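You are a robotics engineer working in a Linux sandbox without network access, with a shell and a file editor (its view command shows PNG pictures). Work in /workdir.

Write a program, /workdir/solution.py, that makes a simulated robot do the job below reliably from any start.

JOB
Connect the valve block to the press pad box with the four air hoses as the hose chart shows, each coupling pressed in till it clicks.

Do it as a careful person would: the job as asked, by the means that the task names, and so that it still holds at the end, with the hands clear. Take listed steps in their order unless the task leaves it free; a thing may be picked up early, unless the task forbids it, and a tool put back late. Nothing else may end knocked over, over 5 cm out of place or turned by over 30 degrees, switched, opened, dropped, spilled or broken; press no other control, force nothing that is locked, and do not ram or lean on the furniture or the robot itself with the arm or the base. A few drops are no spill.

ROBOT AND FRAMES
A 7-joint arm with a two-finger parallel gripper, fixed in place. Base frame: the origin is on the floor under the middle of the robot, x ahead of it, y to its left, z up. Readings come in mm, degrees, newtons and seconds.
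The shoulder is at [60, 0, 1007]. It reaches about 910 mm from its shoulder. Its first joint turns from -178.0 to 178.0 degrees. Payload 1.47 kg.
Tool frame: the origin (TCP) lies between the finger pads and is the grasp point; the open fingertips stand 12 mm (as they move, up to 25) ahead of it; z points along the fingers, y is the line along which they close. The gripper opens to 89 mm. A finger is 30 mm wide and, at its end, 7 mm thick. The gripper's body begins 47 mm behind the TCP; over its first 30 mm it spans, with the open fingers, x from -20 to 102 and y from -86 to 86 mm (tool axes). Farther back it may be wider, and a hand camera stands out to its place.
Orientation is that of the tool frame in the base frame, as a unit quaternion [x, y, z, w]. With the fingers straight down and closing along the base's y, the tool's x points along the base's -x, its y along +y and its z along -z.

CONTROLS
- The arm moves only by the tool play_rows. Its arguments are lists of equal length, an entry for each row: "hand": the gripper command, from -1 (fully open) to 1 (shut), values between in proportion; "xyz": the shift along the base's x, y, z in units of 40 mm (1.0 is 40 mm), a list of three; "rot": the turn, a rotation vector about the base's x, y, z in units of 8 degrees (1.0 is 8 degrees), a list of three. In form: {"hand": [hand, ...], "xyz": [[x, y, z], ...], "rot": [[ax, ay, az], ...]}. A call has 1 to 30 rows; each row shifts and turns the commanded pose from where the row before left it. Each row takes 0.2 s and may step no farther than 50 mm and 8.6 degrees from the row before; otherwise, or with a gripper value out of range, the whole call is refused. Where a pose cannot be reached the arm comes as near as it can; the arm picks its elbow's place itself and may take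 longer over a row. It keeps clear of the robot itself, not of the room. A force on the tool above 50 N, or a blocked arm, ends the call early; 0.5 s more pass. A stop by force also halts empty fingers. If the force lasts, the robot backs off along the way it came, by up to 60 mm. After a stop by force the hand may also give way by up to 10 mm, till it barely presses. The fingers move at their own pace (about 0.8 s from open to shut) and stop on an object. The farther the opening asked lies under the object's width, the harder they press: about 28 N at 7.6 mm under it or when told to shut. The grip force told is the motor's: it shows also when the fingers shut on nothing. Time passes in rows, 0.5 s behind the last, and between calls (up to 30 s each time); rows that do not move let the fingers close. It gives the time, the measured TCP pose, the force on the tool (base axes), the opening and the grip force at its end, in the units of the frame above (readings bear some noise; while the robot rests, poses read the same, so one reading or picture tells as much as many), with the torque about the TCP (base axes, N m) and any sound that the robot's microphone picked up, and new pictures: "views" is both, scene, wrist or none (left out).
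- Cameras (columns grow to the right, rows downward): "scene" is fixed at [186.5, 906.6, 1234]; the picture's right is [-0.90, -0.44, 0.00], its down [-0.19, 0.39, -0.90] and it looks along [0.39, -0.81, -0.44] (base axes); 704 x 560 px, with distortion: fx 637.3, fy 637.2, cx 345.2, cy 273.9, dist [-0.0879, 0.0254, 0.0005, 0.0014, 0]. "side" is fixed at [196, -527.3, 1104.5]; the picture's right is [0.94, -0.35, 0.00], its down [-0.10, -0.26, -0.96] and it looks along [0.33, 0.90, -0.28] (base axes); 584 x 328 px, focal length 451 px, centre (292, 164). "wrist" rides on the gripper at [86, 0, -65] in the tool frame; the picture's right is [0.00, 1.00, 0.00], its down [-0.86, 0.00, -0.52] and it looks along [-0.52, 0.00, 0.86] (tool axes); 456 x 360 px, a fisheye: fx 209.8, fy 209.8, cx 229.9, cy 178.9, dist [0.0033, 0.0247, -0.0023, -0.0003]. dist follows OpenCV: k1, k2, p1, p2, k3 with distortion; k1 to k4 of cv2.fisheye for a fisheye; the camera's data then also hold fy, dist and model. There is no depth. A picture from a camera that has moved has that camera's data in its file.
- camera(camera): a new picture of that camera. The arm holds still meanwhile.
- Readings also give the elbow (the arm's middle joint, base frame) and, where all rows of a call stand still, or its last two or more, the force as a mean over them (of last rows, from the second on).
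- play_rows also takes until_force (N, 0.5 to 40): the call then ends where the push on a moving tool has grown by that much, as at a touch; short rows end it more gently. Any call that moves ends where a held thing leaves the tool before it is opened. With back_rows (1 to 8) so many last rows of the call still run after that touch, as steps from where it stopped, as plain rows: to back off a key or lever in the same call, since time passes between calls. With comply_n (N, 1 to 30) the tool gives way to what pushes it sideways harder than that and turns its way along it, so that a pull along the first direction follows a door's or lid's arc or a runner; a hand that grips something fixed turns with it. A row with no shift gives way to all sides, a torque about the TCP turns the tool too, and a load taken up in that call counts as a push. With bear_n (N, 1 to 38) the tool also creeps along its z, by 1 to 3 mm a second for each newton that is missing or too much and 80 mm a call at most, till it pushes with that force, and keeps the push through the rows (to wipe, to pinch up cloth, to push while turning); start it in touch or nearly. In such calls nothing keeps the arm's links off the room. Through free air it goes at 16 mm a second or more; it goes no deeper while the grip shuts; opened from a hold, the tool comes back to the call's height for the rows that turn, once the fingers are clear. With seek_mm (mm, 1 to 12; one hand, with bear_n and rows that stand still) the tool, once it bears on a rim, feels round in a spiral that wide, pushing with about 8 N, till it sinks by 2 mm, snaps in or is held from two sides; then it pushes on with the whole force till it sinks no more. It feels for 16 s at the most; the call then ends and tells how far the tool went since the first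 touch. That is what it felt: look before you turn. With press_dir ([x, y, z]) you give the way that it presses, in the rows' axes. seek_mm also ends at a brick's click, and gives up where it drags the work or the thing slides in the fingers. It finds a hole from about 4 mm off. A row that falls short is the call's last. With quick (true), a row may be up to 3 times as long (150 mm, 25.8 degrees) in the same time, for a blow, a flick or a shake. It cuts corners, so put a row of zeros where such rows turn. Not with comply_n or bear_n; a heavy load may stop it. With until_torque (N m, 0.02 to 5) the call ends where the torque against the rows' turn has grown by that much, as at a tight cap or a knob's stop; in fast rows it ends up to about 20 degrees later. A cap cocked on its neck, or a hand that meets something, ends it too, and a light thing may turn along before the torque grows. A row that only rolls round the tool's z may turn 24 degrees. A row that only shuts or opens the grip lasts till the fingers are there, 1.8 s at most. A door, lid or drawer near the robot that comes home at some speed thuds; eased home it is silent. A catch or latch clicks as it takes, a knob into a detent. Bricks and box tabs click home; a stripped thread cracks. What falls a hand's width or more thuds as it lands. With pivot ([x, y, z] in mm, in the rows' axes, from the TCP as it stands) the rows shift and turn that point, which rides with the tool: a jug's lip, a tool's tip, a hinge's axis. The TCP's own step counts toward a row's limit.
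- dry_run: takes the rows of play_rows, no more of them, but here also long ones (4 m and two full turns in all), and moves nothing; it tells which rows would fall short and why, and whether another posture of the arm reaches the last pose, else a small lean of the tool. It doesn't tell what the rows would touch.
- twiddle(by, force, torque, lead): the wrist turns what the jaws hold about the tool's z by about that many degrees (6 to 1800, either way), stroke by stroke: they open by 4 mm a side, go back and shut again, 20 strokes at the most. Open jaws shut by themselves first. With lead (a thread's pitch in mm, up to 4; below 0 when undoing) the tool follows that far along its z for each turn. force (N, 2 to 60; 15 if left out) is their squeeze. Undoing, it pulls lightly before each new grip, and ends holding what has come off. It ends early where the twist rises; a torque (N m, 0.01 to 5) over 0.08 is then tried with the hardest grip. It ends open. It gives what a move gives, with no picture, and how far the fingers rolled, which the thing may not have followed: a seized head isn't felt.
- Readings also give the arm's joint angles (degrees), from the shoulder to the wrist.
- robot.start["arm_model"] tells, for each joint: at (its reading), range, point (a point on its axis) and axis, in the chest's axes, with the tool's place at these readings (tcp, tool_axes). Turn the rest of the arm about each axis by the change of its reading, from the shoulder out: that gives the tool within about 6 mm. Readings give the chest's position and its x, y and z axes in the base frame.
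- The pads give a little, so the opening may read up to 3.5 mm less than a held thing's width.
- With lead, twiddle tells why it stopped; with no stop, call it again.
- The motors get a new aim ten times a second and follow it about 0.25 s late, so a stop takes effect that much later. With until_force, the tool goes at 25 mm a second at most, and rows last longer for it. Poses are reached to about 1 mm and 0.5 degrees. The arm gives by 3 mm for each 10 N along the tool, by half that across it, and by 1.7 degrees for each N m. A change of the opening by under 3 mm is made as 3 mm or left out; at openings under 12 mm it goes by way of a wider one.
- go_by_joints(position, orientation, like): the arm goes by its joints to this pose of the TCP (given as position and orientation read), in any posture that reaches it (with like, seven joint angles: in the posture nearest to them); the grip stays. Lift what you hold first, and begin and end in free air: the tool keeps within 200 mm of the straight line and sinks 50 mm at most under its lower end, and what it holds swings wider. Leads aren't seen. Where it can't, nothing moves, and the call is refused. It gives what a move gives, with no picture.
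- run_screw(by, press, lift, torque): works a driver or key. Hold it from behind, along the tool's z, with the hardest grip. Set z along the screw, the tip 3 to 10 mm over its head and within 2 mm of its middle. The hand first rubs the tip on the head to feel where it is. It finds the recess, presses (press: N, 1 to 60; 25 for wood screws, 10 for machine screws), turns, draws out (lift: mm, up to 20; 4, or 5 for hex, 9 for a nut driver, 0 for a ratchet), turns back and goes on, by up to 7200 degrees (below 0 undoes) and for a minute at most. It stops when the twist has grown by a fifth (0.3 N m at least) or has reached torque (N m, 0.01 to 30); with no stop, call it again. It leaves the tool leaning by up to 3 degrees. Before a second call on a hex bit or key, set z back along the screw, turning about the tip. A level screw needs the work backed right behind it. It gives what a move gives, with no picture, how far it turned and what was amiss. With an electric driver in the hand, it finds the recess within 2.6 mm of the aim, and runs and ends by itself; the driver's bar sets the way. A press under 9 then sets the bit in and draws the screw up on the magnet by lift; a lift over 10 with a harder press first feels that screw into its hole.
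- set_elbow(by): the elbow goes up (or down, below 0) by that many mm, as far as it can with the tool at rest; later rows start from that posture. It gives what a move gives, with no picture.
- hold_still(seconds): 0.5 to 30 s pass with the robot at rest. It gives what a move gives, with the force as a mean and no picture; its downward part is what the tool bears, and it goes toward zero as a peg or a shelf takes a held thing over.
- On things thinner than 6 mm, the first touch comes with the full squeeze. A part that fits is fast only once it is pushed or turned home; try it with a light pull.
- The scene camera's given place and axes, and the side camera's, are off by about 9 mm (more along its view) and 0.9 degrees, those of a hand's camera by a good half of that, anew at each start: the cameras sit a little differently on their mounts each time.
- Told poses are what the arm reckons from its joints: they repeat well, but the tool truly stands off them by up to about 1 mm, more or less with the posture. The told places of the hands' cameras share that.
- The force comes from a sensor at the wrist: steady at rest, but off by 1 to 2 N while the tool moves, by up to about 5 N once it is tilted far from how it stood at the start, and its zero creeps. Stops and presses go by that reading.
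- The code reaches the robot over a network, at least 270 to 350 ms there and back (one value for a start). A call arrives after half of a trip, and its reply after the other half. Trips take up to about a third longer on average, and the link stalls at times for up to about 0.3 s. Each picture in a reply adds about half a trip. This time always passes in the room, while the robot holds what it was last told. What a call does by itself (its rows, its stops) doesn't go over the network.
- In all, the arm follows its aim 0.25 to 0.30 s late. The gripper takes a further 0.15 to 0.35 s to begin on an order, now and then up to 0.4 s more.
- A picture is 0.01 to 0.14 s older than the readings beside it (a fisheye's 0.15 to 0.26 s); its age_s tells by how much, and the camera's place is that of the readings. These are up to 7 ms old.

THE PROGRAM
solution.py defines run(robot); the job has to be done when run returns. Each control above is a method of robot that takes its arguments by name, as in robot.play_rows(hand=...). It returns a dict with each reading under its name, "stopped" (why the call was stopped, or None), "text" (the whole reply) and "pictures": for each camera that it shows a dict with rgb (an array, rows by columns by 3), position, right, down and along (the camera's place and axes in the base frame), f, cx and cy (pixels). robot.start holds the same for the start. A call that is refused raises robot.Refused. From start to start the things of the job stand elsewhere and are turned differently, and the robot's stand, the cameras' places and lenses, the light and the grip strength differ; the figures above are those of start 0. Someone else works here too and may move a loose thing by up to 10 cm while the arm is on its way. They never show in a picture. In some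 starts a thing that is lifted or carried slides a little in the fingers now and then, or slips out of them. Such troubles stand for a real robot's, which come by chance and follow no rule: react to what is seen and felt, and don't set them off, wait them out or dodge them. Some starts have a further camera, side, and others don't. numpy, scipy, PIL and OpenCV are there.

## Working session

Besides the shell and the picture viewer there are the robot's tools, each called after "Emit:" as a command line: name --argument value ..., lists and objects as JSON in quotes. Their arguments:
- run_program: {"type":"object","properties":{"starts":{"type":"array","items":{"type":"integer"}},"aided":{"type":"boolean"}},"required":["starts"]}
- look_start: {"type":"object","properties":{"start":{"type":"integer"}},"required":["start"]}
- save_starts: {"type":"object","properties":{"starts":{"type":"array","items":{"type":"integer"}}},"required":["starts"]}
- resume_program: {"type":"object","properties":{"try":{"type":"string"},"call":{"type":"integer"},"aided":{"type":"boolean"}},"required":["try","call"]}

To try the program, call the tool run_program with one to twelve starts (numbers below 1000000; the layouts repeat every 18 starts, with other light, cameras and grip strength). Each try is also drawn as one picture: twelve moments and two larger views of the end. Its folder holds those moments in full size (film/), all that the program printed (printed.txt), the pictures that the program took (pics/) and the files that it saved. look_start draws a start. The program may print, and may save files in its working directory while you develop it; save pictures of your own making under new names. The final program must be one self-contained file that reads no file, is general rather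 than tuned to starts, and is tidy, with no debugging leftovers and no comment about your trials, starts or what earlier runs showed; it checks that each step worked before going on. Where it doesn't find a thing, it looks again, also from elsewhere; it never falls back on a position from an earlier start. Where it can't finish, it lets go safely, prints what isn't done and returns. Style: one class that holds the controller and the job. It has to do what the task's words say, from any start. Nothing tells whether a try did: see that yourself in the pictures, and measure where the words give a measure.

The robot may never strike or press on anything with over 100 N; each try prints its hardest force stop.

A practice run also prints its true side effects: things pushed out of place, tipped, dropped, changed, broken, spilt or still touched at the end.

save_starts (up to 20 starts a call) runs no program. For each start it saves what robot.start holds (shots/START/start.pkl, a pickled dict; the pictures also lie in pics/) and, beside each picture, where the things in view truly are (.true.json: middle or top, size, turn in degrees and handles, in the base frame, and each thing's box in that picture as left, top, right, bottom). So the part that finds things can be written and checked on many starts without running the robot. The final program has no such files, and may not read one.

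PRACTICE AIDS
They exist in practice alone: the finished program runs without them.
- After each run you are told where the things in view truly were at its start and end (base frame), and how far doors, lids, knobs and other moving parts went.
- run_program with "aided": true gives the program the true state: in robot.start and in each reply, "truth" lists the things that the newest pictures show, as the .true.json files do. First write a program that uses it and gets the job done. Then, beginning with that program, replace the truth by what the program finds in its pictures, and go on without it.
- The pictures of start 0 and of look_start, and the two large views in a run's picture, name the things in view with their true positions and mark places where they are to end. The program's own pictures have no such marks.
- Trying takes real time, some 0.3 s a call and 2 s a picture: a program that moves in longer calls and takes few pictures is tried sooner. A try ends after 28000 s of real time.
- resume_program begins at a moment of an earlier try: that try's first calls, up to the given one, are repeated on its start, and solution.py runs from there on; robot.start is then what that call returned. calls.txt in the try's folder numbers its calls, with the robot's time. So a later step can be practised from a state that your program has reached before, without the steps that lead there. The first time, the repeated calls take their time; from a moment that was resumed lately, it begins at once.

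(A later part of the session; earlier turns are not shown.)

Emit:
run_program --starts '[108,109,110,111,112,113,114,115,116,123]'

```text
start 108: the program ran to its end; ended at 1545 s after 603 calls; force stops 0; side effects: none; picture: runs/018_start108/film.png
truly, at the start (base frame, mm): red air hose middle [509.0, 481.0, 740.0]; red coupling middle [432.0, 359.0, 738.0], turned -26.0 degrees; red coupling middle [466.0, 345.0, 739.0], turned -23.0 degrees; blue air hose middle [543.0, -34.0, 735.0]; blue coupling middle [469.0, 95.0, 738.0], turned 35.0 degrees; blue coupling middle [509.0, 108.0, 739.0], turned -55.0 degrees; yellow air hose middle [516.0, 431.0, 735.0]; yellow coupling middle [528.0, 286.0, 738.0], turned -169.0 degrees; yellow coupling middle [567.0, 292.0, 738.0], turned -168.0 degrees; black air hose middle [557.0, 62.0, 739.0]; black coupling middle [559.0, 206.0, 739.0], turned -77.0 degrees; black coupling middle [578.0, 205.0, 738.0], turned 177.0 degrees; press pad box middle [690.0, 146.0, 755.0], turned -85.0 degrees
truly, at the end (base frame, mm): red air hose middle [600.0, 351.0, 875.0]; red coupling middle [640.0, 175.0, 781.0], turned -155.0 degrees; red coupling middle [616.0, 521.0, 781.0], turned -24.0 degrees; blue air hose middle [673.0, 330.0, 853.0]; blue coupling middle [634.0, 241.0, 781.0], turned 14.0 degrees; blue coupling middle [621.0, 471.0, 781.0], turned -154.0 degrees; yellow air hose middle [668.0, 233.0, 882.0]; yellow coupling middle [626.0, 419.0, 781.0], turned 153.0 degrees; yellow coupling middle [652.0, 43.0, 781.0], turned -171.0 degrees; black air hose middle [706.0, 245.0, 878.0]; black coupling middle [646.0, 109.0, 781.0], turned 67.0 degrees; black coupling middle [630.0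, 369.0, 781.0], turned -1.0 degrees; press pad box middle [690.0, 146.0, 755.0], turned -85.0 degrees
All four hoses are connected, and each coupling has clicked.
8 clicked 0 true; 4 BALL TOE 3 1 WAIST HEEL tug 2 237

start 109: the program ran to its end; ended at 1428 s after 590 calls; force stops 0; side effects: none; picture: runs/018_start109/film.png
truly, at the start (base frame, mm): red air hose middle [538.0, 320.0, 743.0]; red coupling middle [488.0, 180.0, 746.0], turned 168.0 degrees; red coupling middle [533.0, 175.0, 746.0], turned 167.0 degrees; blue air hose middle [592.0, -166.0, 742.0]; blue coupling middle [530.0, -30.0, 746.0], turned -166.0 degrees; blue coupling middle [597.0, -17.0, 746.0], turned 4.0 degrees; yellow air hose middle [586.0, 310.0, 744.0]; yellow coupling middle [598.0, 166.0, 746.0], turned 6.0 degrees; yellow coupling middle [619.0, 167.0, 746.0], turned -177.0 degrees; black air hose middle [599.0, -49.0, 743.0]; black coupling middle [553.0, 88.0, 746.0], turned 17.0 degrees; black coupling middle [596.0, 99.0, 746.0], turned -178.0 degrees; press pad box middle [711.0, -10.0, 763.0], turned -88.0 degrees
truly, at the end (base frame, mm): red air hose middle [702.0, 190.0, 898.0]; red coupling middle [681.0, 359.0, 789.0], turned -147.0 degrees; red coupling middle [662.0, 22.0, 789.0], turned -158.0 degrees; blue air hose middle [694.0, 194.0, 923.0]; blue coupling middle [660.0, 88.0, 789.0], turned 0.0 degrees; blue coupling middle [680.0, 308.0, 789.0], turned 4.0 degrees; yellow air hose middle [677.0, 75.0, 865.0]; yellow coupling middle [679.0, 257.0, 789.0], turned -152.0 degrees; yellow coupling middle [667.0, -110.0, 789.0], turned -150.0 degrees; black air hose middle [724.0, 80.0, 905.0]; black coupling middle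 [665.0, -44.0, 789.0], turned 51.0 degrees; black coupling middle [678.0, 206.0, 789.0], turned 3.0 degrees; valve block middle [709.0, 282.0, 764.0], turned -91.0 degrees
All four hoses are connected, and each coupling has clicked.
8 clicked 0 true; 4 BALL 3 TOE WAIST 1 2 HEEL 232

start 110: the program ran to its end; ended at 1393 s after 579 calls; force stops 0; side effects: none; picture: runs/018_start110/film.png
truly, at the start (base frame, mm): red air hose middle [509.0, 290.0, 731.0]; red coupling middle [478.0, 145.0, 735.0], turned 150.0 degrees; red coupling middle [544.0, 142.0, 735.0], turned 14.0 degrees; blue air hose middle [487.0, -78.0, 731.0]; blue coupling middle [440.0, 61.0, 735.0], turned 12.0 degrees; blue coupling middle [518.0, 75.0, 735.0], turned 11.0 degrees; yellow air hose middle [633.0, 345.0, 731.0]; yellow coupling middle [617.0, 201.0, 735.0], turned 167.0 degrees; yellow coupling middle [638.0, 196.0, 735.0], turned 169.0 degrees; black air hose middle [581.0, -105.0, 731.0]; black coupling middle [557.0, 41.0, 735.0], turned 146.0 degrees; black coupling middle [601.0, 42.0, 735.0], turned 165.0 degrees; press pad box middle [701.0, -85.0, 753.0], turned -93.0 degrees; valve block middle [732.0, 200.0, 754.0], turned -96.0 degrees
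truly, at the end (base frame, mm): red air hose middle [690.0, 117.0, 898.0]; red coupling middle [710.0, 283.0, 779.0], turned -180.0 degrees; red coupling middle [653.0, -48.0, 779.0], turned -179.0 degrees; blue air hose middle [716.0, 100.0, 864.0]; blue coupling middle [656.0, 21.0, 779.0], turned 65.0 degrees; blue coupling middle [704.0, 230.0, 779.0], turned 10.0 degrees; yellow air hose middle [709.0, -9.0, 882.0]; yellow coupling middle [699.0, 176.0, 779.0], turned 129.0 degrees; yellow coupling middle [646.0, -186.0, 779.0], turned 178.0 degrees; black air hose middle [734.0, 2.0, 889.0]; black coupling middle [650.0, -117.0, 779.0], turned 59.0 degrees; black coupling middle [693.0, 123.0, 780.0], turned -3.0 degrees; valve block middle [732.0, 200.0, 754.0], turned -96.0 degrees
All four hoses are connected, and each coupling has clicked.
8 clicked 0 true; TOE 3 4 BALL WAIST 1 2 HEEL 236

start 111: the program ran to its end; ended at 1428 s after 609 calls; force stops 0; side effects: none; picture: runs/018_start111/film.png
truly, at the start (base frame, mm): red air hose middle [346.0, 580.0, 736.0]; red coupling middle [289.0, 443.0, 736.0], turned 164.0 degrees; red coupling middle [334.0, 433.0, 736.0], turned 178.0 degrees; blue air hose middle [411.0, 165.0, 732.0]; blue coupling middle [344.0, 298.0, 736.0], turned 145.0 degrees; blue coupling middle [385.0, 312.0, 736.0], turned 29.0 degrees; yellow air hose middle [388.0, 622.0, 733.0]; yellow coupling middle [408.0, 476.0, 737.0], turned -100.0 degrees; yellow coupling middle [459.0, 488.0, 736.0], turned 144.0 degrees; black air hose middle [478.0, 107.0, 734.0]; black coupling middle [401.0, 227.0, 736.0], turned -163.0 degrees; black coupling middle [458.0, 261.0, 736.0], turned -175.0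 degrees; valve block middle [538.0, 573.0, 755.0], turned -74.0 degrees
truly, at the end (base frame, mm): red air hose middle [547.0, 461.0, 876.0]; red coupling middle [486.0, 641.0, 781.0], turned 142.0 degrees; red coupling middle [533.0, 313.0, 781.0], turned 130.0 degrees; blue air hose middle [563.0, 471.0, 868.0]; blue coupling middle [515.0, 379.0, 781.0], turned 72.0 degrees; blue coupling middle [500.0, 589.0, 781.0], turned 31.0 degrees; yellow air hose middle [583.0, 372.0, 881.0]; yellow coupling middle [516.0, 538.0, 781.0], turned 161.0 degrees; yellow coupling middle [571.0, 178.0, 781.0], turned -158.0 degrees; black air hose middle [582.0, 389.0, 904.0]; black coupling middle [552.0, 245.0, 781.0], turned 53.0 degrees; black coupling middle [531.0, 487.0, 781.0], turned 25.0 degrees; valve block middle [538.0, 573.0, 755.0], turned -74.0 degrees
All four hoses are connected, and each coupling has clicked.
8 clicked 0 true; TOE 3 4 BALL WAIST 1 2 HEEL 237

start 112: the program ran to its end; ended at 1609 s after 640 calls; force stops 0; side effects: none; picture: runs/018_start112/film.png
truly, at the start (base frame, mm): red air hose middle [452.0, 394.0, 729.0]; red coupling middle [476.0, 247.0, 732.0], turned -50.0 degrees; red coupling middle [516.0, 264.0, 732.0], turned 21.0 degrees; blue air hose middle [539.0, -113.0, 730.0]; blue coupling middle [460.0, 9.0, 732.0], turned 21.0 degrees; blue coupling middle [489.0, 26.0, 732.0], turned 6.0 degrees; yellow air hose middle [443.0, 304.0, 726.0]; yellow coupling middle [499.0, 168.0, 732.0], turned -145.0 degrees; yellow coupling middle [537.0, 190.0, 731.0], turned -149.0 degrees; black air hose middle [578.0, -63.0, 727.0]; black coupling middle [550.0, 73.0, 732.0], turned -10.0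 degrees; black coupling middle [584.0, 89.0, 732.0], turned 177.0 degrees; valve block middle [689.0, 311.0, 750.0], turned -85.0 degrees
truly, at the end (base frame, mm): red air hose middle [675.0, 225.0, 889.0]; red coupling middle [669.0, 56.0, 775.0], turned 11.0 degrees; red coupling middle [652.0, 386.0, 775.0], turned -38.0 degrees; blue air hose middle [673.0, 204.0, 870.0]; blue coupling middle [664.0, 122.0, 775.0], turned 18.0 degrees; blue coupling middle [657.0, 334.0, 775.0], turned -136.0 degrees; yellow air hose middle [713.0, 104.0, 870.0]; yellow coupling middle [661.0, 282.0, 775.0], turned 98.0 degrees; yellow coupling middle [678.0, -79.0, 775.0], turned 179.0 degrees; black air hose middle [731.0, 117.0, 884.0]; black coupling middle [674.0, -11.0, 775.0], turned 59.0 degrees; black coupling middle [666.0, 231.0, 775.0], turned 15.0 degrees; press pad box middle [720.0, 25.0, 749.0], turned -86.0 degrees
All four hoses are connected, and each coupling has clicked.
8 clicked 0 true; 4 BALL TOE 3 HEEL 2 tug WAIST tug 1 242

start 113: the program ran to its end; ended at 1418 s after 564 calls; force stops 0; side effects: none; picture: runs/018_start113/film.png
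truly, at the start (base frame, mm): red air hose middle [437.0, 370.0, 738.0]; red coupling middle [420.0, 224.0, 742.0], turned 22.0 degrees; red coupling middle [464.0, 225.0, 742.0], turned 19.0 degrees; blue air hose middle [460.0, -33.0, 740.0]; blue coupling middle [410.0, 103.0, 742.0], turned 50.0 degrees; blue coupling middle [453.0, 113.0, 742.0], turned 28.0 degrees; yellow air hose middle [587.0, 362.0, 738.0]; yellow coupling middle [514.0, 234.0, 742.0], turned 148.0 degrees; yellow coupling middle [555.0, 218.0, 742.0], turned 136.0 degrees; black air hose middle [409.0, -136.0, 738.0]; black coupling middle [431.0, 15.0, 742.0], turned 153.0 degrees; black coupling middle [472.0, -10.0, 742.0], turned 169.0 degrees; press pad box middle [630.0, -21.0, 760.0], turned -99.0 degrees
truly, at the end (base frame, mm): red air hose middle [630.0, 190.0, 902.0]; red coupling middle [657.0, 362.0, 786.0], turned 172.0 degrees; red coupling middle [586.0, 21.0, 787.0], turned 177.0 degrees; blue air hose middle [665.0, 171.0, 884.0]; blue coupling middle [597.0, 89.0, 786.0], turned 60.0 degrees; blue coupling middle [647.0, 309.0, 786.0], turned 5.0 degrees; yellow air hose middle [617.0, 73.0, 894.0]; yellow coupling middle [637.0, 257.0, 787.0], turned 136.0 degrees; yellow coupling middle [566.0, -115.0, 787.0], turned 171.0 degrees; black air hose middle [633.0, 74.0, 913.0]; black coupling middle [576.0, -47.0, 786.0], turned 37.0 degrees; black coupling middle [627.0, 205.0, 786.0], turned -4.0 degrees; press pad box middle [630.0, -21.0, 760.0], turned -99.0 degrees
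All four hoses are connected, and each coupling has clicked.
8 clicked 0 true; TOE 3 2 HEEL 4 BALL WAIST 1 235

start 114: the program ran to its end; ended at 2296 s after 868 calls; force stops 0; side effects: none; picture: runs/018_start114/film.png
truly, at the start (base frame, mm): red air hose middle [416.0, 357.0, 734.0]; red coupling middle [415.0, 212.0, 732.0], turned -171.0 degrees; red coupling middle [446.0, 214.0, 732.0], turned -160.0 degrees; blue air hose middle [571.0, -64.0, 730.0]; blue coupling middle [467.0, 46.0, 732.0], turned 40.0 degrees; blue coupling middle [514.0, 69.0, 732.0], turned -33.0 degrees; yellow air hose middle [420.0, 391.0, 731.0]; yellow coupling middle [513.0, 280.0, 734.0], turned -81.0 degrees; yellow coupling middle [529.0, 297.0, 732.0], turned -123.0 degrees; black air hose middle [585.0, 20.0, 728.0]; black coupling middle [534.0, 154.0, 732.0], turned 14.0 degrees; black coupling middle [579.0, 171.0, 732.0], turned -177.0 degrees; valve block middle [647.0, 342.0, 750.0], turned -79.0 degrees
truly, at the end (base frame, mm): red air hose middle [651.0, 215.0, 814.0]; red coupling middle [648.0, 92.0, 775.0], turned -125.0 degrees; red coupling middle [603.0, 411.0, 775.0], turned -159.0 degrees; blue air hose middle [625.0, 283.0, 850.0]; blue coupling middle [639.0, 159.0, 775.0], turned 5.0 degrees; blue coupling middle [612.0, 362.0, 775.0], turned -137.0 degrees; yellow air hose middle [668.0, 146.0, 815.0]; yellow coupling middle [667.0, -40.0, 775.0], turned 16.0 degrees; yellow coupling middle [623.0, 311.0, 775.0], turned 29.0 degrees; black air hose middle [669.0, 144.0, 835.0]; black coupling middle [657.0, 25.0, 775.0], turned 22.0 degrees; black coupling middle [631.0, 260.0, 775.0], turned -39.0 degrees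; press pad box middle [701.0, 65.0, 749.0], turned -82.0 degrees
All four hoses are connected, and each coupling has clicked.
8 clicked 0 true; TOE tug tug 3 WAIST tug tug 1! tug 1 2! BALL tug 4 HEEL 2 262

start 115: the program ran to its end; ended at 1497 s after 623 calls; force stops 0; side effects: none; picture: runs/018_start115/film.png
truly, at the start (base frame, mm): red air hose middle [477.0, 358.0, 737.0]; red coupling middle [396.0, 238.0, 737.0], turned 164.0 degrees; red coupling middle [442.0, 217.0, 737.0], turned 168.0 degrees; blue air hose middle [422.0, -146.0, 732.0]; blue coupling middle [427.0, 1.0, 737.0], turned -7.0 degrees; blue coupling middle [471.0, -7.0, 737.0], turned -5.0 degrees; yellow air hose middle [476.0, 425.0, 733.0]; yellow coupling middle [495.0, 279.0, 739.0], turned -32.0 degrees; yellow coupling middle [542.0, 294.0, 737.0], turned 131.0 degrees; black air hose middle [510.0, -62.0, 733.0]; black coupling middle [482.0, 87.0, 737.0], turned -179.0 degrees; black coupling middle [572.0, 76.0, 737.0], turned 157.0 degrees; press pad box middle [659.0, 60.0, 754.0], turned -85.0 degrees
truly, at the end (base frame, mm): red air hose middle [610.0, 248.0, 901.0]; red coupling middle [610.0, 89.0, 779.0], turned 1.0 degrees; red coupling middle [596.0, 396.0, 778.0], turned -5.0 degrees; blue air hose middle [648.0, 234.0, 894.0]; blue coupling middle [605.0, 153.0, 779.0], turned 53.0 degrees; blue coupling middle [603.0, 346.0, 779.0], turned 15.0 degrees; yellow air hose middle [636.0, 137.0, 894.0]; yellow coupling middle [611.0, 296.0, 779.0], turned 141.0 degrees; yellow coupling middle [621.0, -41.0, 779.0], turned 177.0 degrees; black air hose middle [657.0, 130.0, 905.0]; black coupling middle [615.0, 24.0, 779.0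], turned -4.0 degrees; black coupling middle [617.0, 247.0, 779.0], turned -48.0 degrees; press pad box middle [659.0, 60.0, 754.0], turned -85.0 degrees
All four hoses are connected, and each coupling has clicked.
8 clicked 0 true; TOE 3 2 HEEL! HEEL BALL 4 WAIST 1 242

start 116: the program ran to its end; ended at 1459 s after 582 calls; force stops 0; side effects: none; picture: runs/018_start116/film.png
truly, at the start (base frame, mm): red air hose middle [569.0, 362.0, 730.0]; red coupling middle [517.0, 224.0, 734.0], turned 6.0 degrees; red coupling middle [559.0, 214.0, 734.0], turned 161.0 degrees; blue air hose middle [434.0, -132.0, 730.0]; blue coupling middle [475.0, 11.0, 734.0], turned 151.0 degrees; blue coupling middle [514.0, -7.0, 734.0], turned -22.0 degrees; yellow air hose middle [674.0, 366.0, 730.0]; yellow coupling middle [583.0, 250.0, 734.0], turned 134.0 degrees; yellow coupling middle [648.0, 215.0, 734.0], turned 150.0 degrees; black air hose middle [545.0, -23.0, 730.0]; black coupling middle [534.0, 131.0, 734.0], turned 166.0 degrees; black coupling middle [593.0, 111.0, 734.0], turned 156.0 degrees; press pad box middle [694.0, -40.0, 752.0], turned -105.0 degrees; valve block middle [766.0, 238.0, 753.0], turned -102.0 degrees; hose chart middle [898.0, 45.0, 859.0], turned -105.0 degrees
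truly, at the end (base frame, mm): red air hose middle [721.0, 157.0, 890.0]; red coupling middle [752.0, 323.0, 779.0], turned 159.0 degrees; red coupling middle [655.0, 6.0, 779.0], turned 170.0 degrees; blue air hose middle [738.0, 156.0, 895.0]; blue coupling middle [673.0, 74.0, 779.0], turned 58.0 degrees; blue coupling middle [742.0, 270.0, 779.0], turned 5.0 degrees; yellow air hose middle [686.0, 41.0, 891.0]; yellow coupling middle [730.0, 217.0, 779.0], turned 170.0 degrees; yellow coupling middle [619.0, -128.0, 779.0], turned 166.0 degrees; black air hose middle [708.0, 63.0, 910.0]; black coupling middle [638.0, -61.0, 779.0], turned 38.0 degrees; black coupling middle [719.0, 165.0, 780.0], turned -1.0 degrees; press pad box middle [694.0, -40.0, 752.0], turned -105.0 degrees
All four hoses are connected, and each coupling has clicked.
8 clicked 0 true; 4 BALL 2 HEEL WAIST! TOE 3 WAIST 1 240

start 123: the program ran to its end; ended at 1568 s after 611 calls; force stops 0; side effects: none; picture: runs/018_start123/film.png
truly, at the start (base frame, mm): red air hose middle [406.0, 488.0, 742.0]; red coupling middle [391.0, 339.0, 746.0], turned 13.0 degrees; red coupling middle [455.0, 347.0, 746.0], turned 129.0 degrees; blue air hose middle [533.0, 142.0, 758.0]; blue coupling middle [405.0, 204.0, 746.0], turned 62.0 degrees; blue coupling middle [414.0, 231.0, 746.0], turned 53.0 degrees; yellow air hose middle [451.0, 551.0, 744.0]; yellow coupling middle [477.0, 405.0, 746.0], turned 8.0 degrees; yellow coupling middle [496.0, 417.0, 746.0], turned -1.0 degrees; black air hose middle [560.0, 183.0, 744.0]; black coupling middle [496.0, 315.0, 746.0], turned 18.0 degrees; black coupling middle [539.0, 329.0, 746.0], turned 18.0 degrees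; press pad box middle [662.0, 224.0, 763.0], turned -76.0 degrees
truly, at the end (base frame, mm): red air hose middle [609.0, 407.0, 891.0]; red coupling middle [518.0, 575.0, 790.0], turned 135.0 degrees; red coupling middle [607.0, 246.0, 789.0], turned -158.0 degrees; blue air hose middle [593.0, 442.0, 909.0]; blue coupling middle [590.0, 312.0, 789.0], turned 100.0 degrees; blue coupling middle [533.0, 525.0, 789.0], turned 63.0 degrees; yellow air hose middle [623.0, 314.0, 879.0]; yellow coupling middle [548.0, 474.0, 789.0], turned -156.0 degrees; yellow coupling middle [639.0, 114.0, 790.0], turned -121.0 degrees; black air hose middle [640.0, 325.0, 885.0]; black coupling middle [622.0, 180.0, 789.0], turned 18.0 degrees; black coupling middle [563.0, 424.0, 789.0], turned -8.0 degrees; press pad box middle [662.0, 224.0, 763.0], turned -76.0 degrees
All four hoses are connected, and each coupling has clicked.
8 clicked 0 true; WAIST 1 3 TOE HEEL BALL 4 tug 2 236
```

```bash
cd /workdir && cp -r src old/src18 2>/dev/null; ls; ls runs | tail -15; cat /tmp/a.txt | tail -5; cat final.py
```

```text
base.py
build.sh
data
dev.py
e1.py
e2.py
e3.py
ed.py
exp.py
final.py
geo.py
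hang.py
kin.py
lay.py
mock.py
mont.py
nt.sh
off.py
old
order.py
pics
rod.py
rod2.py
runs
s4.py
scenes.py
shots
show.py
sim.py
solution.py
src
start0
sv.py
t1.py
t10.py
t11.py
t12.py
t13.py
t14.py
t15.py
t16.py
t17.py
t18.py
t19.py
t2.py
t20.py
t21.py
t22.py
t23.py
t24.py
t25.py
t26.py
t27.py
t28.py
t29.py
t3.py
t30.py
t31.py
t32.py
t33.py
t34.py
t35.py
t4.py
t5.py
t6.py
t7.py
t8.py
t9.py
v
017_start14
017_start15
017_start16
017_start17
017_start9
018_start108
018_start109
018_start110
018_start111
018_start112
018_start113
018_start114
018_start115
018_start116
018_start123
45 7 4 B T 3 1 red W H 2! blu blu blu blu blu blu blu blu blu 2! blu blu blu blu! blu  hb 19 
55 8 T 3 2 H B! W red 1 B! bla B 4  hb 11 
70 8 T 3 2 H B! W red red 1 B! bla B 4  hb 9 
74 8 T 3 W 1 B bla 4 H 2! blu blu blu 2  hb 12 
e done 99 of 100 clean 63 fell 0 moves 8.9 hb 1.1 hard 0.0 cpu 48.5 t 1435.2
"""builds the clean solution.py from src"""
import glob,re,sys
s=''.join(open(f).read() for f in sorted(glob.glob('/workdir/src/*.py')))
s=''.join(l for l in s.splitlines(True) if not re.search(r'self\.note\(|self\.tag\b|self\.held\b',l))
s=s.replace('self.limit','MOST_MOVES').replace(' "pitch": pitch, "roll": roll, "bite": bite,','')
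compile(s,'solution','exec'); open(sys.argv[1] if len(sys.argv)>1 else '/workdir/solution.py','w').write(s)
print(s.count('\n'),'lines')
for i,l in enumerate(s.splitlines()):
    if len(l)>120: print(l)
```

```bash
cd /workdir && grep -E "HEARD|STOPPED|SHORT" runs/018_*/notes.txt | grep -v -i click | cut -c1-220 | head -60
```

```text
runs/018_start111/notes.txt:[717|39] STOPPED stopped in row 2: the held thing left the tool; the commanded pose is now the measured one
runs/018_start113/notes.txt:[963|53] SHORT [  83.5 -170.4  105.5] [-5.3 -3.3  5.7] [ 148.5  -47.9 -146.7  159.7    6.8  -94.5  -22.4]
runs/018_start113/notes.txt:[968|54] SHORT [  58.6 -187.    89.5] [-2.   3.6  4.4] [ 173.4  -47.3 -175.7  153.5    4.3  -94.7   -1.8]
runs/018_start115/notes.txt:[1129|63] SHORT [215.7 203.9 232.4] [  3.8 -20.5   2.4] [ 103.7   96.  -125.3  105.6  -90.8  -91.9  175.4]
runs/018_start123/notes.txt:[830|46] HEARD thud
runs/018_start123/notes.txt:[1255|63] SHORT [238.8 185.9 234.1] [ 18.6 -30.7   4.1] [157.5  27.  -92.8 125.3   4.7  35.3  49. ]
runs/018_start123/notes.txt:[1256|63] STOPPED the arm was blocked (arm near the robot's body); the commanded pose is now the measured one
```

```bash
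cd /workdir && python final.py /tmp/clean.py && sed -n 1,520p /tmp/clean.py
```

```text
1435 lines
"""Connects the valve block to the press pad box with the four air hoses of the hose chart."""
import itertools

import cv2
import numpy as np
from scipy import ndimage
from scipy.optimize import least_squares
from scipy.spatial import cKDTree
from scipy.spatial.transform import Rotation

UP = np.array([0.0, 0.0, 1.0])

# The hose chart, and the ports' labels from left to right as one faces the boxes.
CHART = {"red": ("1", "WAIST"), "blue": ("2", "HEEL"), "yellow": ("3", "TOE"), "black": ("4", "BALL")}
COLOURS = tuple(CHART)
HOSE_AT = {label: colour for colour, labels in CHART.items() for label in labels}
VALVES = ("1", "2", "3", "4")
CUSHIONS = ("HEEL", "WAIST", "BALL", "TOE")

# Nominal sizes in mm. The scale of the parts at hand is measured from the ports' pitch.
VALVE_PITCH, CUSHION_PITCH, PORT_HEIGHT = 51.9, 67.3, 38.4
NIPPLE_END, NUT_END, SLEEVE_END, BOOT_END = 12.0, -8.5, -30.0, -37.0  # along a coupling, from its seat
SLEEVE_MIDDLE = (NUT_END + SLEEVE_END) / 2
NIPPLE_RADIUS, NUT_RADIUS, SLEEVE_RADIUS, BOOT_RADIUS = 3.2, 7.0, 7.55, 4.3
SNAG_FORCE = 4.0
MOST_MOVES = 40
LOWEST = -65  # how far below the bench's top a hose that hangs over the edge is looked for
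SEAT_LEAD = 3.5
JOINT_GIVE = 1.0e-6  # radians for each N mm
HAND_GIVE = np.array([0.1, 0.1, 0.25])  # mm for each N
PITCHES = ((158, 0.0), (151, 0.3), (165, 0.5), (140, 0.8))
TUG_PITCHES = ((180, 0.0), (0, 0.0), (155, 0.1), (25, 0.1), (130, 0.4), (50, 0.4))
CLEAR_MARKS = {"red": 0.56, "blue": 0.44, "yellow": 0.64, "black": 0.56}
OUTLOOKS = (((230, 240, 230), (175, 80, 230), (235, -80, 230), (180, -240, 230)),
            ((150, 250, 300), (250, 90, 280), (130, -70, 310), (240, -230, 280)))
# A hose's first end goes by these poses, so that its bend swings back and its other end stays on the bench:
# how far before its port, how far aside toward the hose's other port, how high, and how far turned from the front.
STAGES = ((125, 230, 210, 45), (130, 0, 185, 15))
# The same for a hose that hangs over the edge and is taken 250 mm from its port: its end swings in over the bench.
HAUL = ((170, 20, 220, 10), (110, 110, 240, 80), (110, 200, 70, 90))
HIDDEN_LEAD = 200
BENCH_SEARCH_HEIGHT = 768.0
CHART_SETBACK, CHART_HEIGHT = 120.0, 285.0

# Each box's case and what stands on it: opposite corners, measured back, left and up from the middle of its ports.
BOX_BLOCKS = {VALVES: np.array([[(-19, -111, -60), (78, 111, 0)], [(38, -97, -10), (74, 97, 14)]], float),
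              CUSHIONS: np.array([[(-22, -145, -60), (118, 145, 0)], [(18, -128, -10), (108, 128, 12)]], float)}

# The gripper's body, the block on its back, the camera and its strut: opposite corners in tool axes.
BODY_BLOCKS = np.array([[(-23, -50, -85), (32, 50, -47)], [(-32, -50, -130), (36, 50, -85)],
                        [(-38, -46, -250), (38, 46, -130)], [(-55, -17, -123), (-30, 17, -87)],
                        [(76, -15, -102), (111, 15, -68)], [(38, -6, -130), (58, 6, -112)],
                        [(58, -6, -118), (78, 6, -98)]], float)


def box_of(label):
    return VALVES if label in VALVES else CUSHIONS


def unit(v):
    v = np.asarray(v, float)
    return v / np.linalg.norm(v, axis=-1, keepdims=True)


def ramp(values, low, high):
    """0 at low, 1 at high, in proportion between them."""
    return np.clip((values - np.float32(low)) / (high - low), 0, 1)


def level(heading):
    """The level unit vector at this heading (degrees)."""
    return np.array([np.cos(np.radians(heading)), np.sin(np.radians(heading)), 0.0])


def heading_of(v):
    return np.degrees(np.arctan2(v[1], v[0]))


def thinned(points):
    """One point for each 8 mm cube that holds any."""
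    return np.unique(np.round(points / 8), axis=0) * 8


def tool_frame(heading, lean):
    """Tool axes with the camera's side toward the heading and the fingers leaning that way from straight down."""
    c, s = np.cos(np.radians(lean)), np.sin(np.radians(lean))
    x, z = c * level(heading) + s * UP, s * level(heading) - c * UP
    return np.column_stack([x, np.cross(z, x), z])


class HoseJob:
    def __init__(self, robot):
        self.robot = robot
        self.arm = {key: np.array(value, float) for key, value in robot.start["arm_model"].items()}
        self.chest = np.array(robot.start["chest position"])
        self.hand = -1.0
        self.mount_error = np.zeros(6)
        self.ports = {}
        self.bench = None
        self.edge = None
        self.grey = np.full(3, 140, np.float32)
        self.seated = {}
        self.doubtful = []
        self.pressed_again = set()
        self.clicked = False
        self.tare = np.zeros(3)
        self.snag = None
        self.arches = np.zeros((0, 3))
        self.failures = []
        self.random = np.random.default_rng(0)
        self.read(robot.start)

    # ------------------------------------------------------------------ kinematics

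    def forward(self, joints):
        """Tool places, tool axes, joint points and joint axes for an array of postures."""
        turn, shift = np.tile(np.eye(3), (len(joints), 1, 1)), np.tile(self.chest, (len(joints), 1))
        points, axes = [], []
        for i, (point, axis) in enumerate(zip(self.arm["point"], unit(self.arm["axis"]))):
            points.append(turn @ point + shift)
            axes.append(turn @ axis)
            turn = turn @ Rotation.from_rotvec(np.radians(joints[:, i:i + 1] - self.arm["at"][i]) * axis).as_matrix()
            shift = points[-1] - turn @ point
        return turn @ self.arm["tcp"] + shift, turn @ self.arm["tool_axes"].T, np.stack(points, 1), np.stack(axes, 1)

    def strain(self, joints):
        """How awkward postures are: near the joints' stops, or with the elbow swung far aside."""
        room = np.minimum(joints - self.arm["range"][:, 0], self.arm["range"][:, 1] - joints)
        twist = joints[..., [2, 4, 6]] / np.array([90.0, 220.0, 220.0])
        return 3 * (np.clip(1 - room / 45, 0, None) ** 2).sum(-1) + (twist ** 2).sum(-1)

    def inverse(self, place, axes, joints, rounds=40, ease=0.15):
        """Postures near the given ones that reach the pose, and by how many mm each misses it."""
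        joints = np.array(joints, float).reshape(-1, 7)
        for left in range(rounds, 0, -1):
            at, frame, points, pivots = self.forward(joints)
            miss = np.c_[(place - at) / 300, Rotation.from_matrix(axes @ frame.transpose(0, 2, 1)).as_rotvec()]
            rows = np.concatenate([np.cross(pivots, at[:, None] - points) / 300, pivots], 2)
            jacobian = rows.transpose(0, 2, 1)
            step = (rows @ np.linalg.solve(jacobian @ rows + 1e-3 * np.eye(6), miss[..., None]))[..., 0]
            if ease and left > 4:
                slope = self.strain(joints[:, None] + np.eye(7)) - self.strain(joints[:, None] - np.eye(7))
                free = np.linalg.svd(jacobian)[2][:, -1]
                step -= free * np.clip(7 * (free * slope).sum(1, keepdims=True), -ease, ease)
            step *= np.minimum(1, 0.5 / (np.abs(step).max(1, keepdims=True) + 1e-9))
            joints = np.clip(joints + np.degrees(step), self.arm["range"][:, 0] + 2, self.arm["range"][:, 1] - 2)
        return joints, 300 * np.linalg.norm(miss, axis=1)

    def postures(self, place, axes):
        """The distinct postures that reach a pose, the easiest first."""
        azimuth = heading_of(self.from_shoulder(place))
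        seeds = [[azimuth - 0.6 * elbow, 45, elbow, 100, *wrist] for elbow, *wrist
                 in itertools.product((-50, 0, 50), (-90, 0, 90), (-30, 60), (-110, 0, 110))]
        joints, miss = self.inverse(place, axes, seeds)
        found = []
        for posture in sorted(joints[miss < 1], key=self.strain):
            if all(np.abs(posture - other).max() > 30 for other in found):
                found.append(posture)
        return np.array(found).reshape(-1, 7)

    # ------------------------------------------------------------------ motion

    def read(self, reply):
        self.reply = reply
        self.place = np.array(reply["position"], float)
        self.axes = Rotation.from_quat(reply["orientation"]).as_matrix()
        self.joints = np.array(reply["joint angles"], float)
        self.force = np.array(reply["force"], float)
        self.gap = reply["finger_gap"]
        self.clicked |= any(sound in str(reply.get("heard")) for sound in ("snap", "click"))
        return reply

    def settle(self, seconds=0.5):
        return self.read(self.robot.hold_still(seconds=seconds))

    def play(self, shifts, turns=None, **options):
        """Plays rows given as shifts in mm and turns in degrees. Gives why they were stopped, if they were."""
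        shifts = np.array(shifts, float) / 40
        turns = np.zeros_like(shifts) if turns is None else np.array(turns) / 8
        for part in np.array_split(np.arange(len(shifts)), (len(shifts) + 29) // 30):
            reply = self.read(self.robot.play_rows(hand=[self.hand] * len(part), xyz=shifts[part].tolist(),
                                                   rot=turns[part].tolist(), **options))
            if reply["stopped"]:
                break
        return reply["stopped"]

    def glide(self, place, axes=None, step=30.0, swing=0.0, **options):
        """Moves the tool along a straight line, by so many mm a row. Gives why it was stopped, if it was.

        The swing is that part of the turn, in degrees, which is to be made about the vertical.
        """
        shift, swing = np.asarray(place, float) - self.place, np.radians(swing) * UP
        turn = Rotation.from_matrix(np.eye(3) if axes is None else axes @ self.axes.T)
        tilt = (Rotation.from_rotvec(-swing) * turn).as_rotvec()
        count = int(max(np.linalg.norm(shift) / step, np.degrees(np.linalg.norm([swing, tilt], axis=1).sum()) / 6)) + 1
        shares = np.linspace(0, 1, count + 1)[:, None]
        path = Rotation.from_rotvec(shares * swing) * Rotation.from_rotvec(shares * tilt)
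        return self.play([shift / count] * count, (path[1:] * path[:-1].inv()).as_rotvec(degrees=True), **options)

    def give_way(self, stopped):
        """Notes whether something has held the hand back, and if so yields to it till it hardly pulls."""
        self.snag = unit(self.force - 0.1 * UP) if stopped and "force" in stopped else None
        for _ in range(0 if self.snag is None else 3):
            if np.linalg.norm(self.force) > 2.5:
                self.play([3 * unit(self.force)] * 2, until_force=SNAG_FORCE)

    def ease(self, place, axes=None, swing=0.0):
        """Glides slowly, and only as long as nothing holds the hand back. Tells whether it got there."""
        stopped = self.glide(place, axes, 15, swing, until_force=SNAG_FORCE)
        self.give_way(stopped)
        return not stopped and np.linalg.norm(self.place - place) < 6

    def heading(self):
        """The heading of the camera's side of the hand."""
        return heading_of(self.axes[:, 1]) + 90

    def from_shoulder(self, place):
        return (place - self.chest - self.arm["point"][0])[:2]

    def easy_lean(self, place, most):
        """How far the fingers can lean away from the robot at this place without folding the arm up."""
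        return np.clip((np.linalg.norm(self.from_shoulder(place)) - 260) / 5.5, 23, most)

    def raised(self, height):
        """The tool's place, lifted to at least this height over the bench."""
        return np.r_[self.place[:2], max(self.place[2], self.bench + height)]

    def hop(self, joints):
        """Goes by the joints to this posture. Tells whether it did."""
        place, axes, _, _ = self.forward(joints[None])
        orientation = Rotation.from_matrix(axes[0]).as_quat().tolist()
        try:
            reply = self.robot.go_by_joints(position=place[0].tolist(), orientation=orientation, like=joints.tolist())
        except self.robot.Refused:
            return False
        return not self.read(reply)["stopped"]

    def creep(self, joints):
        """Eases the tool to a posture's pose, turning it the same way round as the joints would."""
        places, axes, _, _ = self.forward(np.linspace(self.joints, joints, 25))
        headings = np.unwrap(heading_of(axes[:, :, 1].T), period=360)
        return self.ease(places[-1], axes[-1], headings[-1] - headings[0])

    def grip(self, gap):
        """Opens the fingers to this gap; 0 shuts them."""
        self.hand = float(np.clip(1 - gap / 44.4, -1, 1))
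        self.play(np.zeros((2, 3)))

    def swing_is_free(self, start, goal):
        """Whether the hand stays as clear of the bench on a way by the joints as it is at the way's ends."""
        places, axes, _, _ = self.forward(np.linspace(start, goal, 25))
        room = self.clearance(self.hull(places, axes, self.gap)).min(1)
        astray = np.linalg.norm(places - np.linspace(places[0], places[-1], 25), axis=1).max()
        return room.min() > min(room[0], room[-1], 130) - 15 and astray < 170 and \
            places[:, 2].min() > places[[0, -1], 2].min() - 40

    def route(self, start, goal, depth=2):
        """Postures to go through by the joints, so that the hand keeps clear of the bench."""
        if not depth or self.swing_is_free(start, goal):
            return [goal]
        places, axes, _, _ = self.forward(np.linspace(start, goal, 3))
        place = (places[0] + places[2]) / 2
        place[2] = max(places[0, 2], places[2, 2]) + 20
        middle = self.inverse(place, tool_frame(heading_of(axes[1][:, 1]) + 90, 0), (start + goal) / 2, 20, 0.05)[0][0]
        return self.route(start, middle, depth - 1) + self.route(middle, goal, depth - 1)

    def travel(self, place, axes, posture=None, wary=False):
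        """Takes the hand to a pose, if wary then slowly and ready to stop. Tells whether it got there."""
        options = self.postures(place, axes) if posture is None else self.inverse(place, axes, posture, 12, 0)[0]
        if not len(options):
            return False
        goal = min(options, key=lambda joints: self.strain(joints) + np.abs(joints - self.joints).max() / 200)
        self.snag = None
        if not (wary and self.creep(goal) and self.strain(self.joints) < self.strain(goal) + 1):
            for joints in self.route(self.joints, goal):
                if self.snag is None and not self.hop(joints):
                    self.creep(joints)
        return np.linalg.norm(self.place - place) < 15 and np.trace(axes @ self.axes.T) > 2.95

    # ------------------------------------------------------------------ shapes of the hand and the bench

    @staticmethod
    def finger_blocks(gap):
        """Opposite corners, in tool axes, of the blocks that make up the fingers, the pads first."""
        inner = gap / 2
        tip = np.sqrt(55.0 ** 2 - (inner - 9) ** 2) - 30
        blocks = np.array([[(-15, inner, tip - 40), (15, inner + 7, tip)],
                           [(-9, inner, tip - 42), (9, inner + 13, tip - 8)],
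                           [(-14, inner, tip - 72), (14, inner + 20, tip - 42)],
                           [(-8, inner + 20, tip - 72), (8, inner + 36, tip - 54)],
                           [(-7, inner + 36, tip - 88), (7, inner + 49, tip - 66)]])
        return np.stack([blocks, blocks * [1, -1, 1]], 1).reshape(-1, 2, 3)

    @staticmethod
    def block_points(blocks, pitch):
        """Points on the faces of blocks."""
        points = []
        for low, high in blocks:
            counts = [int(abs(b - a) / pitch) + 2 for a, b in zip(low, high)]
            share = np.stack(np.meshgrid(*[np.linspace(0, 1, count) for count in counts]), -1).reshape(-1, 3)
            points.append(low + (high - low) * share[(share % 1 == 0).any(1)])
        return np.vstack(points)

    @staticmethod
    def block_distance(points, blocks):
        """The distance of points from the nearest of some blocks, below 0 inside."""
        out = np.maximum(blocks.min(1) - points[..., None, :], points[..., None, :] - blocks.max(1))
        return (np.linalg.norm(np.maximum(out, 0), axis=-1) + np.minimum(out.max(-1), 0)).min(-1)

    def hull(self, places, axes, gap):
        """Points on the hand for an array of tool poses."""
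        points = self.block_points(np.vstack([self.finger_blocks(gap), BODY_BLOCKS]), 16)
        return places[:, None] + points @ axes.transpose(0, 2, 1)

    def bench_frame(self):
        """The point of the bench under the middle of the ports, and axes that point to its front, its left and up."""
        return np.r_[self.middle[:2], self.bench], np.column_stack([level(self.facing), level(self.facing - 90), UP])

    def bench_points(self, front, left, height):
        """Points given by how far they lie before and left of the middle of the ports, and over the bench."""
        origin, axes = self.bench_frame()
        return origin + np.stack(np.broadcast_arrays(front, left, height), -1) @ axes.T

    def bench_axes(self, points):
        """How far points lie before and left of the middle of the ports, and over the bench."""
        origin, axes = self.bench_frame()
        return (points - origin) @ axes

    def box_frame(self, labels):
        """The middle of a box's row of ports, and axes that point to its back, its left and up."""
        left = unit(self.ports[labels[0]] - self.ports[labels[3]])
        return np.mean([self.ports[label] for label in labels], 0), np.column_stack([np.cross(left, UP), left, UP])

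    def fixture_distance(self, points):
        """The distance of points from the two boxes and the chart behind them, below 0 inside."""
        behind, height = (self.middle - points) @ level(self.facing), points[..., 2] - self.bench
        distance = np.maximum(0.94 * (CHART_SETBACK - behind) + 0.34 * height, height - CHART_HEIGHT)
        for labels, blocks in BOX_BLOCKS.items():
            middle, axes = self.box_frame(labels)
            distance = np.minimum(distance, self.block_distance((points - middle) @ axes, blocks * self.scale))
        return distance

    def overhang(self, points):
        """How far points lie beyond the bench's front edge, below 0 short of it."""
        local = self.bench_axes(points)
        return local[..., 0] - np.polyval(self.edge, local[..., 1])

    def bench_distance(self, points):
        return np.maximum(points[..., 2] - self.bench, self.overhang(points) - 3)

    def clearance(self, points):
        """The distance of points from everything rigid and from the hoses that are plugged in."""
        if self.bench is None:
            return points[..., 2] - BENCH_SEARCH_HEIGHT - 100
        hoses = cKDTree(self.arches).query(points, distance_upper_bound=100)[0] + 30
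        return np.min([self.fixture_distance(points), points[..., 2] - self.bench, hoses], 0)

    # ------------------------------------------------------------------ the hand camera

    def look(self):
        """A picture of the hand camera, taken at rest."""
        self.settle()
        view = dict(self.robot.camera(camera="wrist")["pictures"]["wrist"])
        told = np.column_stack([view["right"], view["down"], view["along"]])
        view.update(told=Rotation.from_matrix(told).as_matrix(), place=self.place, axes=self.axes, gap=self.gap)
        return view

    def camera_pose(self, view):
        """The camera's place and axes, corrected for how it sits on its mount."""
        turn = Rotation.from_rotvec(self.mount_error[3:], degrees=True).as_matrix()
        return view["position"] + view["told"] @ self.mount_error[:3], view["told"] @ turn

    def project(self, view, points):
        """Where points of the base frame show in a picture (column, row)."""
        eye, axes = self.camera_pose(view)
        local = (points - eye) @ axes
        radius = np.hypot(local[..., 0], local[..., 1]) + 1e-9
        angle = np.minimum(np.arctan2(radius, local[..., 2]), 1.6)
        bent = angle * np.polyval(np.r_[view["dist"][::-1], 1.0], angle ** 2) / radius
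        return local[..., :2] * bent[..., None] * [view["f"], view["fy"]] + [view["cx"], view["cy"]]

    def sample(self, view, image, points, blend=cv2.INTER_LINEAR):
        """The values of an image of this view at a 2D array of points."""
        return cv2.remap(image, self.project(view, points).astype(np.float32), None, blend)

    @staticmethod
    def view_place(target, axes, distance):
        """The tool's place from which the camera sees the target just clear of the fingers."""
        return target - axes @ (np.array([86.0, 0.0, -64.0]) + distance * unit([-0.31, 0.0, 0.95]))

    # ------------------------------------------------------------------ ports

    def ring_scores(self, view, centre, reach, pitch=1.0):
        """A level grid round the centre, and how much each point looks like a brass ring with a dark hole."""
        offsets = np.meshgrid(*[np.arange(-r, r + pitch, pitch) for r in reach], 0.0, indexing="ij")
        grid = centre + np.stack(offsets, -1)[:, :, 0]
        red, green, blue = cv2.split(self.sample(view, view["rgb"].astype(np.float32), grid, cv2.INTER_CUBIC))
        tone = np.dstack([(red + green + blue) * 0.2, red - blue, red - green])
        span = int(13 / pitch)
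        radius = pitch * np.hypot(*np.mgrid[-span:span + 1, -span:span + 1])
        zones = [(zone / zone.sum()).astype(np.float32)
                 for zone in (radius < 2.5, abs(radius - 6.5) < 1.5, abs(radius - 11.75) < 1.25)]
        hole, ring, ground = [cv2.filter2D(tone, -1, zone) for zone in zones]
        ring_spread, ground_spread = [cv2.filter2D((tone ** 2).sum(-1), -1, zone) - (mean ** 2).sum(-1)
                                      for zone, mean in zip(zones[1:], (ring, ground))]
        inner = (ring - hole)[..., 0] + 0.5 * (ring - hole)[..., 1]
        outer = np.maximum((ring - ground)[..., 1], 0) + 0.5 * np.maximum((ring - ground)[..., 0], 0)
        return grid, np.sqrt(np.maximum(inner, 0) * outer / (ring_spread + 0.3 * ground_spread + 16))

    def ring_centre(self, view, guess, reach):
        """The middle of the ring near the guess, at its height, or None if no ring shows there."""
        grid, scores = self.ring_scores(view, guess, (reach + 13, reach + 13))
        grid, scores = grid[13:-13, 13:-13], scores[13:-13, 13:-13]
        if scores.max() < 1.8:
            return None
        rough = grid[np.unravel_index(scores.argmax(), scores.shape)]
        offsets = np.dstack([*np.mgrid[-11:11.1:0.5, -11:11.1:0.5], np.zeros((45, 45))])
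        inside = np.linalg.norm(offsets, axis=-1) < 11
        colours = self.sample(view, view["rgb"].astype(np.float32), rough + offsets, cv2.INTER_CUBIC)[inside]

        def misfit(x):
            radius = np.linalg.norm(offsets[inside][:, :2] - x[:2], axis=1)
            zones = np.c_[np.ones_like(radius), np.tanh((radius[:, None] - x[2:4]) / x[4])]
            return (zones @ np.linalg.lstsq(zones, colours, rcond=None)[0] - colours).ravel()

        fit = least_squares(misfit, [0.0, 0.0, 3.7, 9.0, 0.8], bounds=([-3, -3, 2, 7, 0.2], [3, 3, 5.5, 11, 3]))
        return rough + [*fit.x[:2], 0.0]

    def port_rows(self, view):
        """The rows of four evenly spaced rings in a picture, labelled by their pitch, from left to right."""
        grid, scores = self.ring_scores(view, np.r_[view["place"][:2] + [60, 0], BENCH_SEARCH_HEIGHT], (260, 520))
        peaks = (scores == ndimage.maximum_filter(scores, 15)) & (scores > 1.2)
        rings, marks = grid[peaks], scores[peaks]
        best = {}
        for left, right in itertools.permutations(rings, 2):
            gaps = np.linalg.norm(np.linspace(left, right, 4)[:, None] - rings, axis=-1)
            if left[1] < right[1] or gaps.min(1).max() > 3.5:
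                continue
            for labels, pitch in ((VALVES, VALVE_PITCH), (CUSHIONS, CUSHION_PITCH)):
                mark = marks[gaps.argmin(1)].sum()
                if abs(np.linalg.norm(left - right) / 3 / pitch - 1) < 0.115 and mark > best.get(labels, (7,))[0]:
                    best[labels] = mark, rings[gaps.argmin(1)]
        return {label: ring for labels, (_, row) in best.items() for label, ring in zip(labels, row)}

    def adjust(self, sightings):
        """Fits the ports' places and the camera's seat on its mount to all sightings of the ports."""
        def misfit(x):
            self.mount_error = x[:6]
            for labels, row in ((VALVES, x[6:15]), (CUSHIONS, x[15:24])):
                self.ports.update({label: np.r_[row[2 * i:2 * i + 2], row[8]] for i, label in enumerate(labels)})
            errors = [self.project(view, self.ports[label]) - pixel for view, label, pixel in sightings]
            return np.r_[np.ravel(errors) / 0.3, x[:3] / 5, x[3:6] / 0.6, (x[6:] - guess[6:]) / 30]

        guess = np.concatenate([self.mount_error] + [
            np.r_[np.ravel([self.ports[label][:2] for label in labels]), self.ports[labels[0]][2]]
            for labels in (VALVES, CUSHIONS)])
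        misfit(least_squares(misfit, guess, loss="soft_l1", f_scale=2.0).x)

    def sight_ports(self, view, reach):
        eye, _ = self.camera_pose(view)
        steep = [label for label, port in self.ports.items() if unit(eye - port)[2] > 0.45]
        rings = [(label, self.ring_centre(view, self.ports[label], reach)) for label in steep]
        return [(view, label, self.project(view, ring)) for label, ring in rings if ring is not None]

    def measure_bench(self):
        """Derives the parts' scale, the bench's height and the way the boxes face from the ports."""
        spans = [np.linalg.norm(self.ports[labels[0]] - self.ports[labels[3]]) for labels in (VALVES, CUSHIONS)]
        self.scale = sum(spans) / 3 / (VALVE_PITCH + CUSHION_PITCH)
        self.middle = np.mean(list(self.ports.values()), 0)
        self.bench = self.middle[2] - PORT_HEIGHT * self.scale
        self.facing = heading_of(np.cross(UP, self.ports[VALVES[0]] - self.ports[CUSHIONS[3]])) % 360

    def survey(self):
        """Finds the eight ports and calibrates the hand camera on them."""
        views = []
        for x, y, heading in ((560, 170, 170), (540, 380, 180), (580, -30, 160), (470, 250, 170), (620, 100, 200)):
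            if self.travel(np.array([x, y, 1020.0]), tool_frame(heading, 0)):
                views.append(self.look())
                self.ports = {**self.port_rows(views[-1]), **self.ports}
            if len(self.ports) == 8:
                break
        else:
            raise RuntimeError("the ports of the two boxes were not found")
        sightings = [sighting for view in views for sighting in self.sight_ports(view, 16)]
        self.measure_bench()
        for labels, turn, lean, distance in ((CUSHIONS, -90, 40, 210), (VALVES, -90, 20, 200), (VALVES, -20, -25, 200),
                                             (CUSHIONS, 20, -25, 200), (CUSHIONS, 90, 20, 200), (VALVES, 90, 25, 200)):
            axes = tool_frame(self.facing + turn, lean)
            if self.travel(self.view_place(self.box_frame(labels)[0], axes, distance), axes):
                views.append(self.look())
                sightings += self.sight_ports(views[-1], 18)
                self.adjust(sightings)
                self.measure_bench()

    def follow_box(self, labels, views):
        """Finds a box anew by the rings of its empty ports. Gives the labels of the rings that show."""
        middle, axes = self.box_frame(labels)
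        ports = np.array([self.ports[label] for label in labels])
        others = np.array([port for label, port in self.ports.items() if label not in labels])
        rings = []
        for view in sorted(views, key=lambda view: np.linalg.norm(view["position"] - middle)):
            grid, scores = self.ring_scores(view, middle, (160, 240))
            for peak in grid[(scores == ndimage.maximum_filter(scores, 15)) & (scores > 1.8)]:
                fresh = np.linalg.norm(np.vstack([others, *rings]) - peak, axis=1).min() > 20
                if fresh and unit(view["position"] - peak)[2] > 0.55:
                    ring = self.ring_centre(view, peak, 2)
                    rings += [] if ring is None else [ring]
        if not rings:
            return []
        tree, empty = cKDTree(rings), np.array([label not in self.seated for label in labels])
        turns = Rotation.from_rotvec(np.outer(np.arange(-30, 30.1, 0.5), UP), degrees=True).as_matrix()
        guesses = np.vstack([ports[None]] + [ring + (ports - port) @ turns for ring in rings for port in ports[empty]])
        moved = np.linalg.norm(guesses - ports, axis=-1).mean(1)
        merits = ramp(tree.query(guesses[:, empty])[0], 6, 1).sum(1) - moved / 160 - (moved > 115)
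        for i in np.flatnonzero(~empty):
            upright = np.tile(-UP, (len(guesses), 1))
            traits = self.coupling_traits(views, HOSE_AT[labels[i]], guesses[:, i], upright, 1.6)
            merits += ramp(traits.mean(1), 0.25, 0.5)
        best = guesses[merits.argmax()]
        gaps, nearest = tree.query(best)
```

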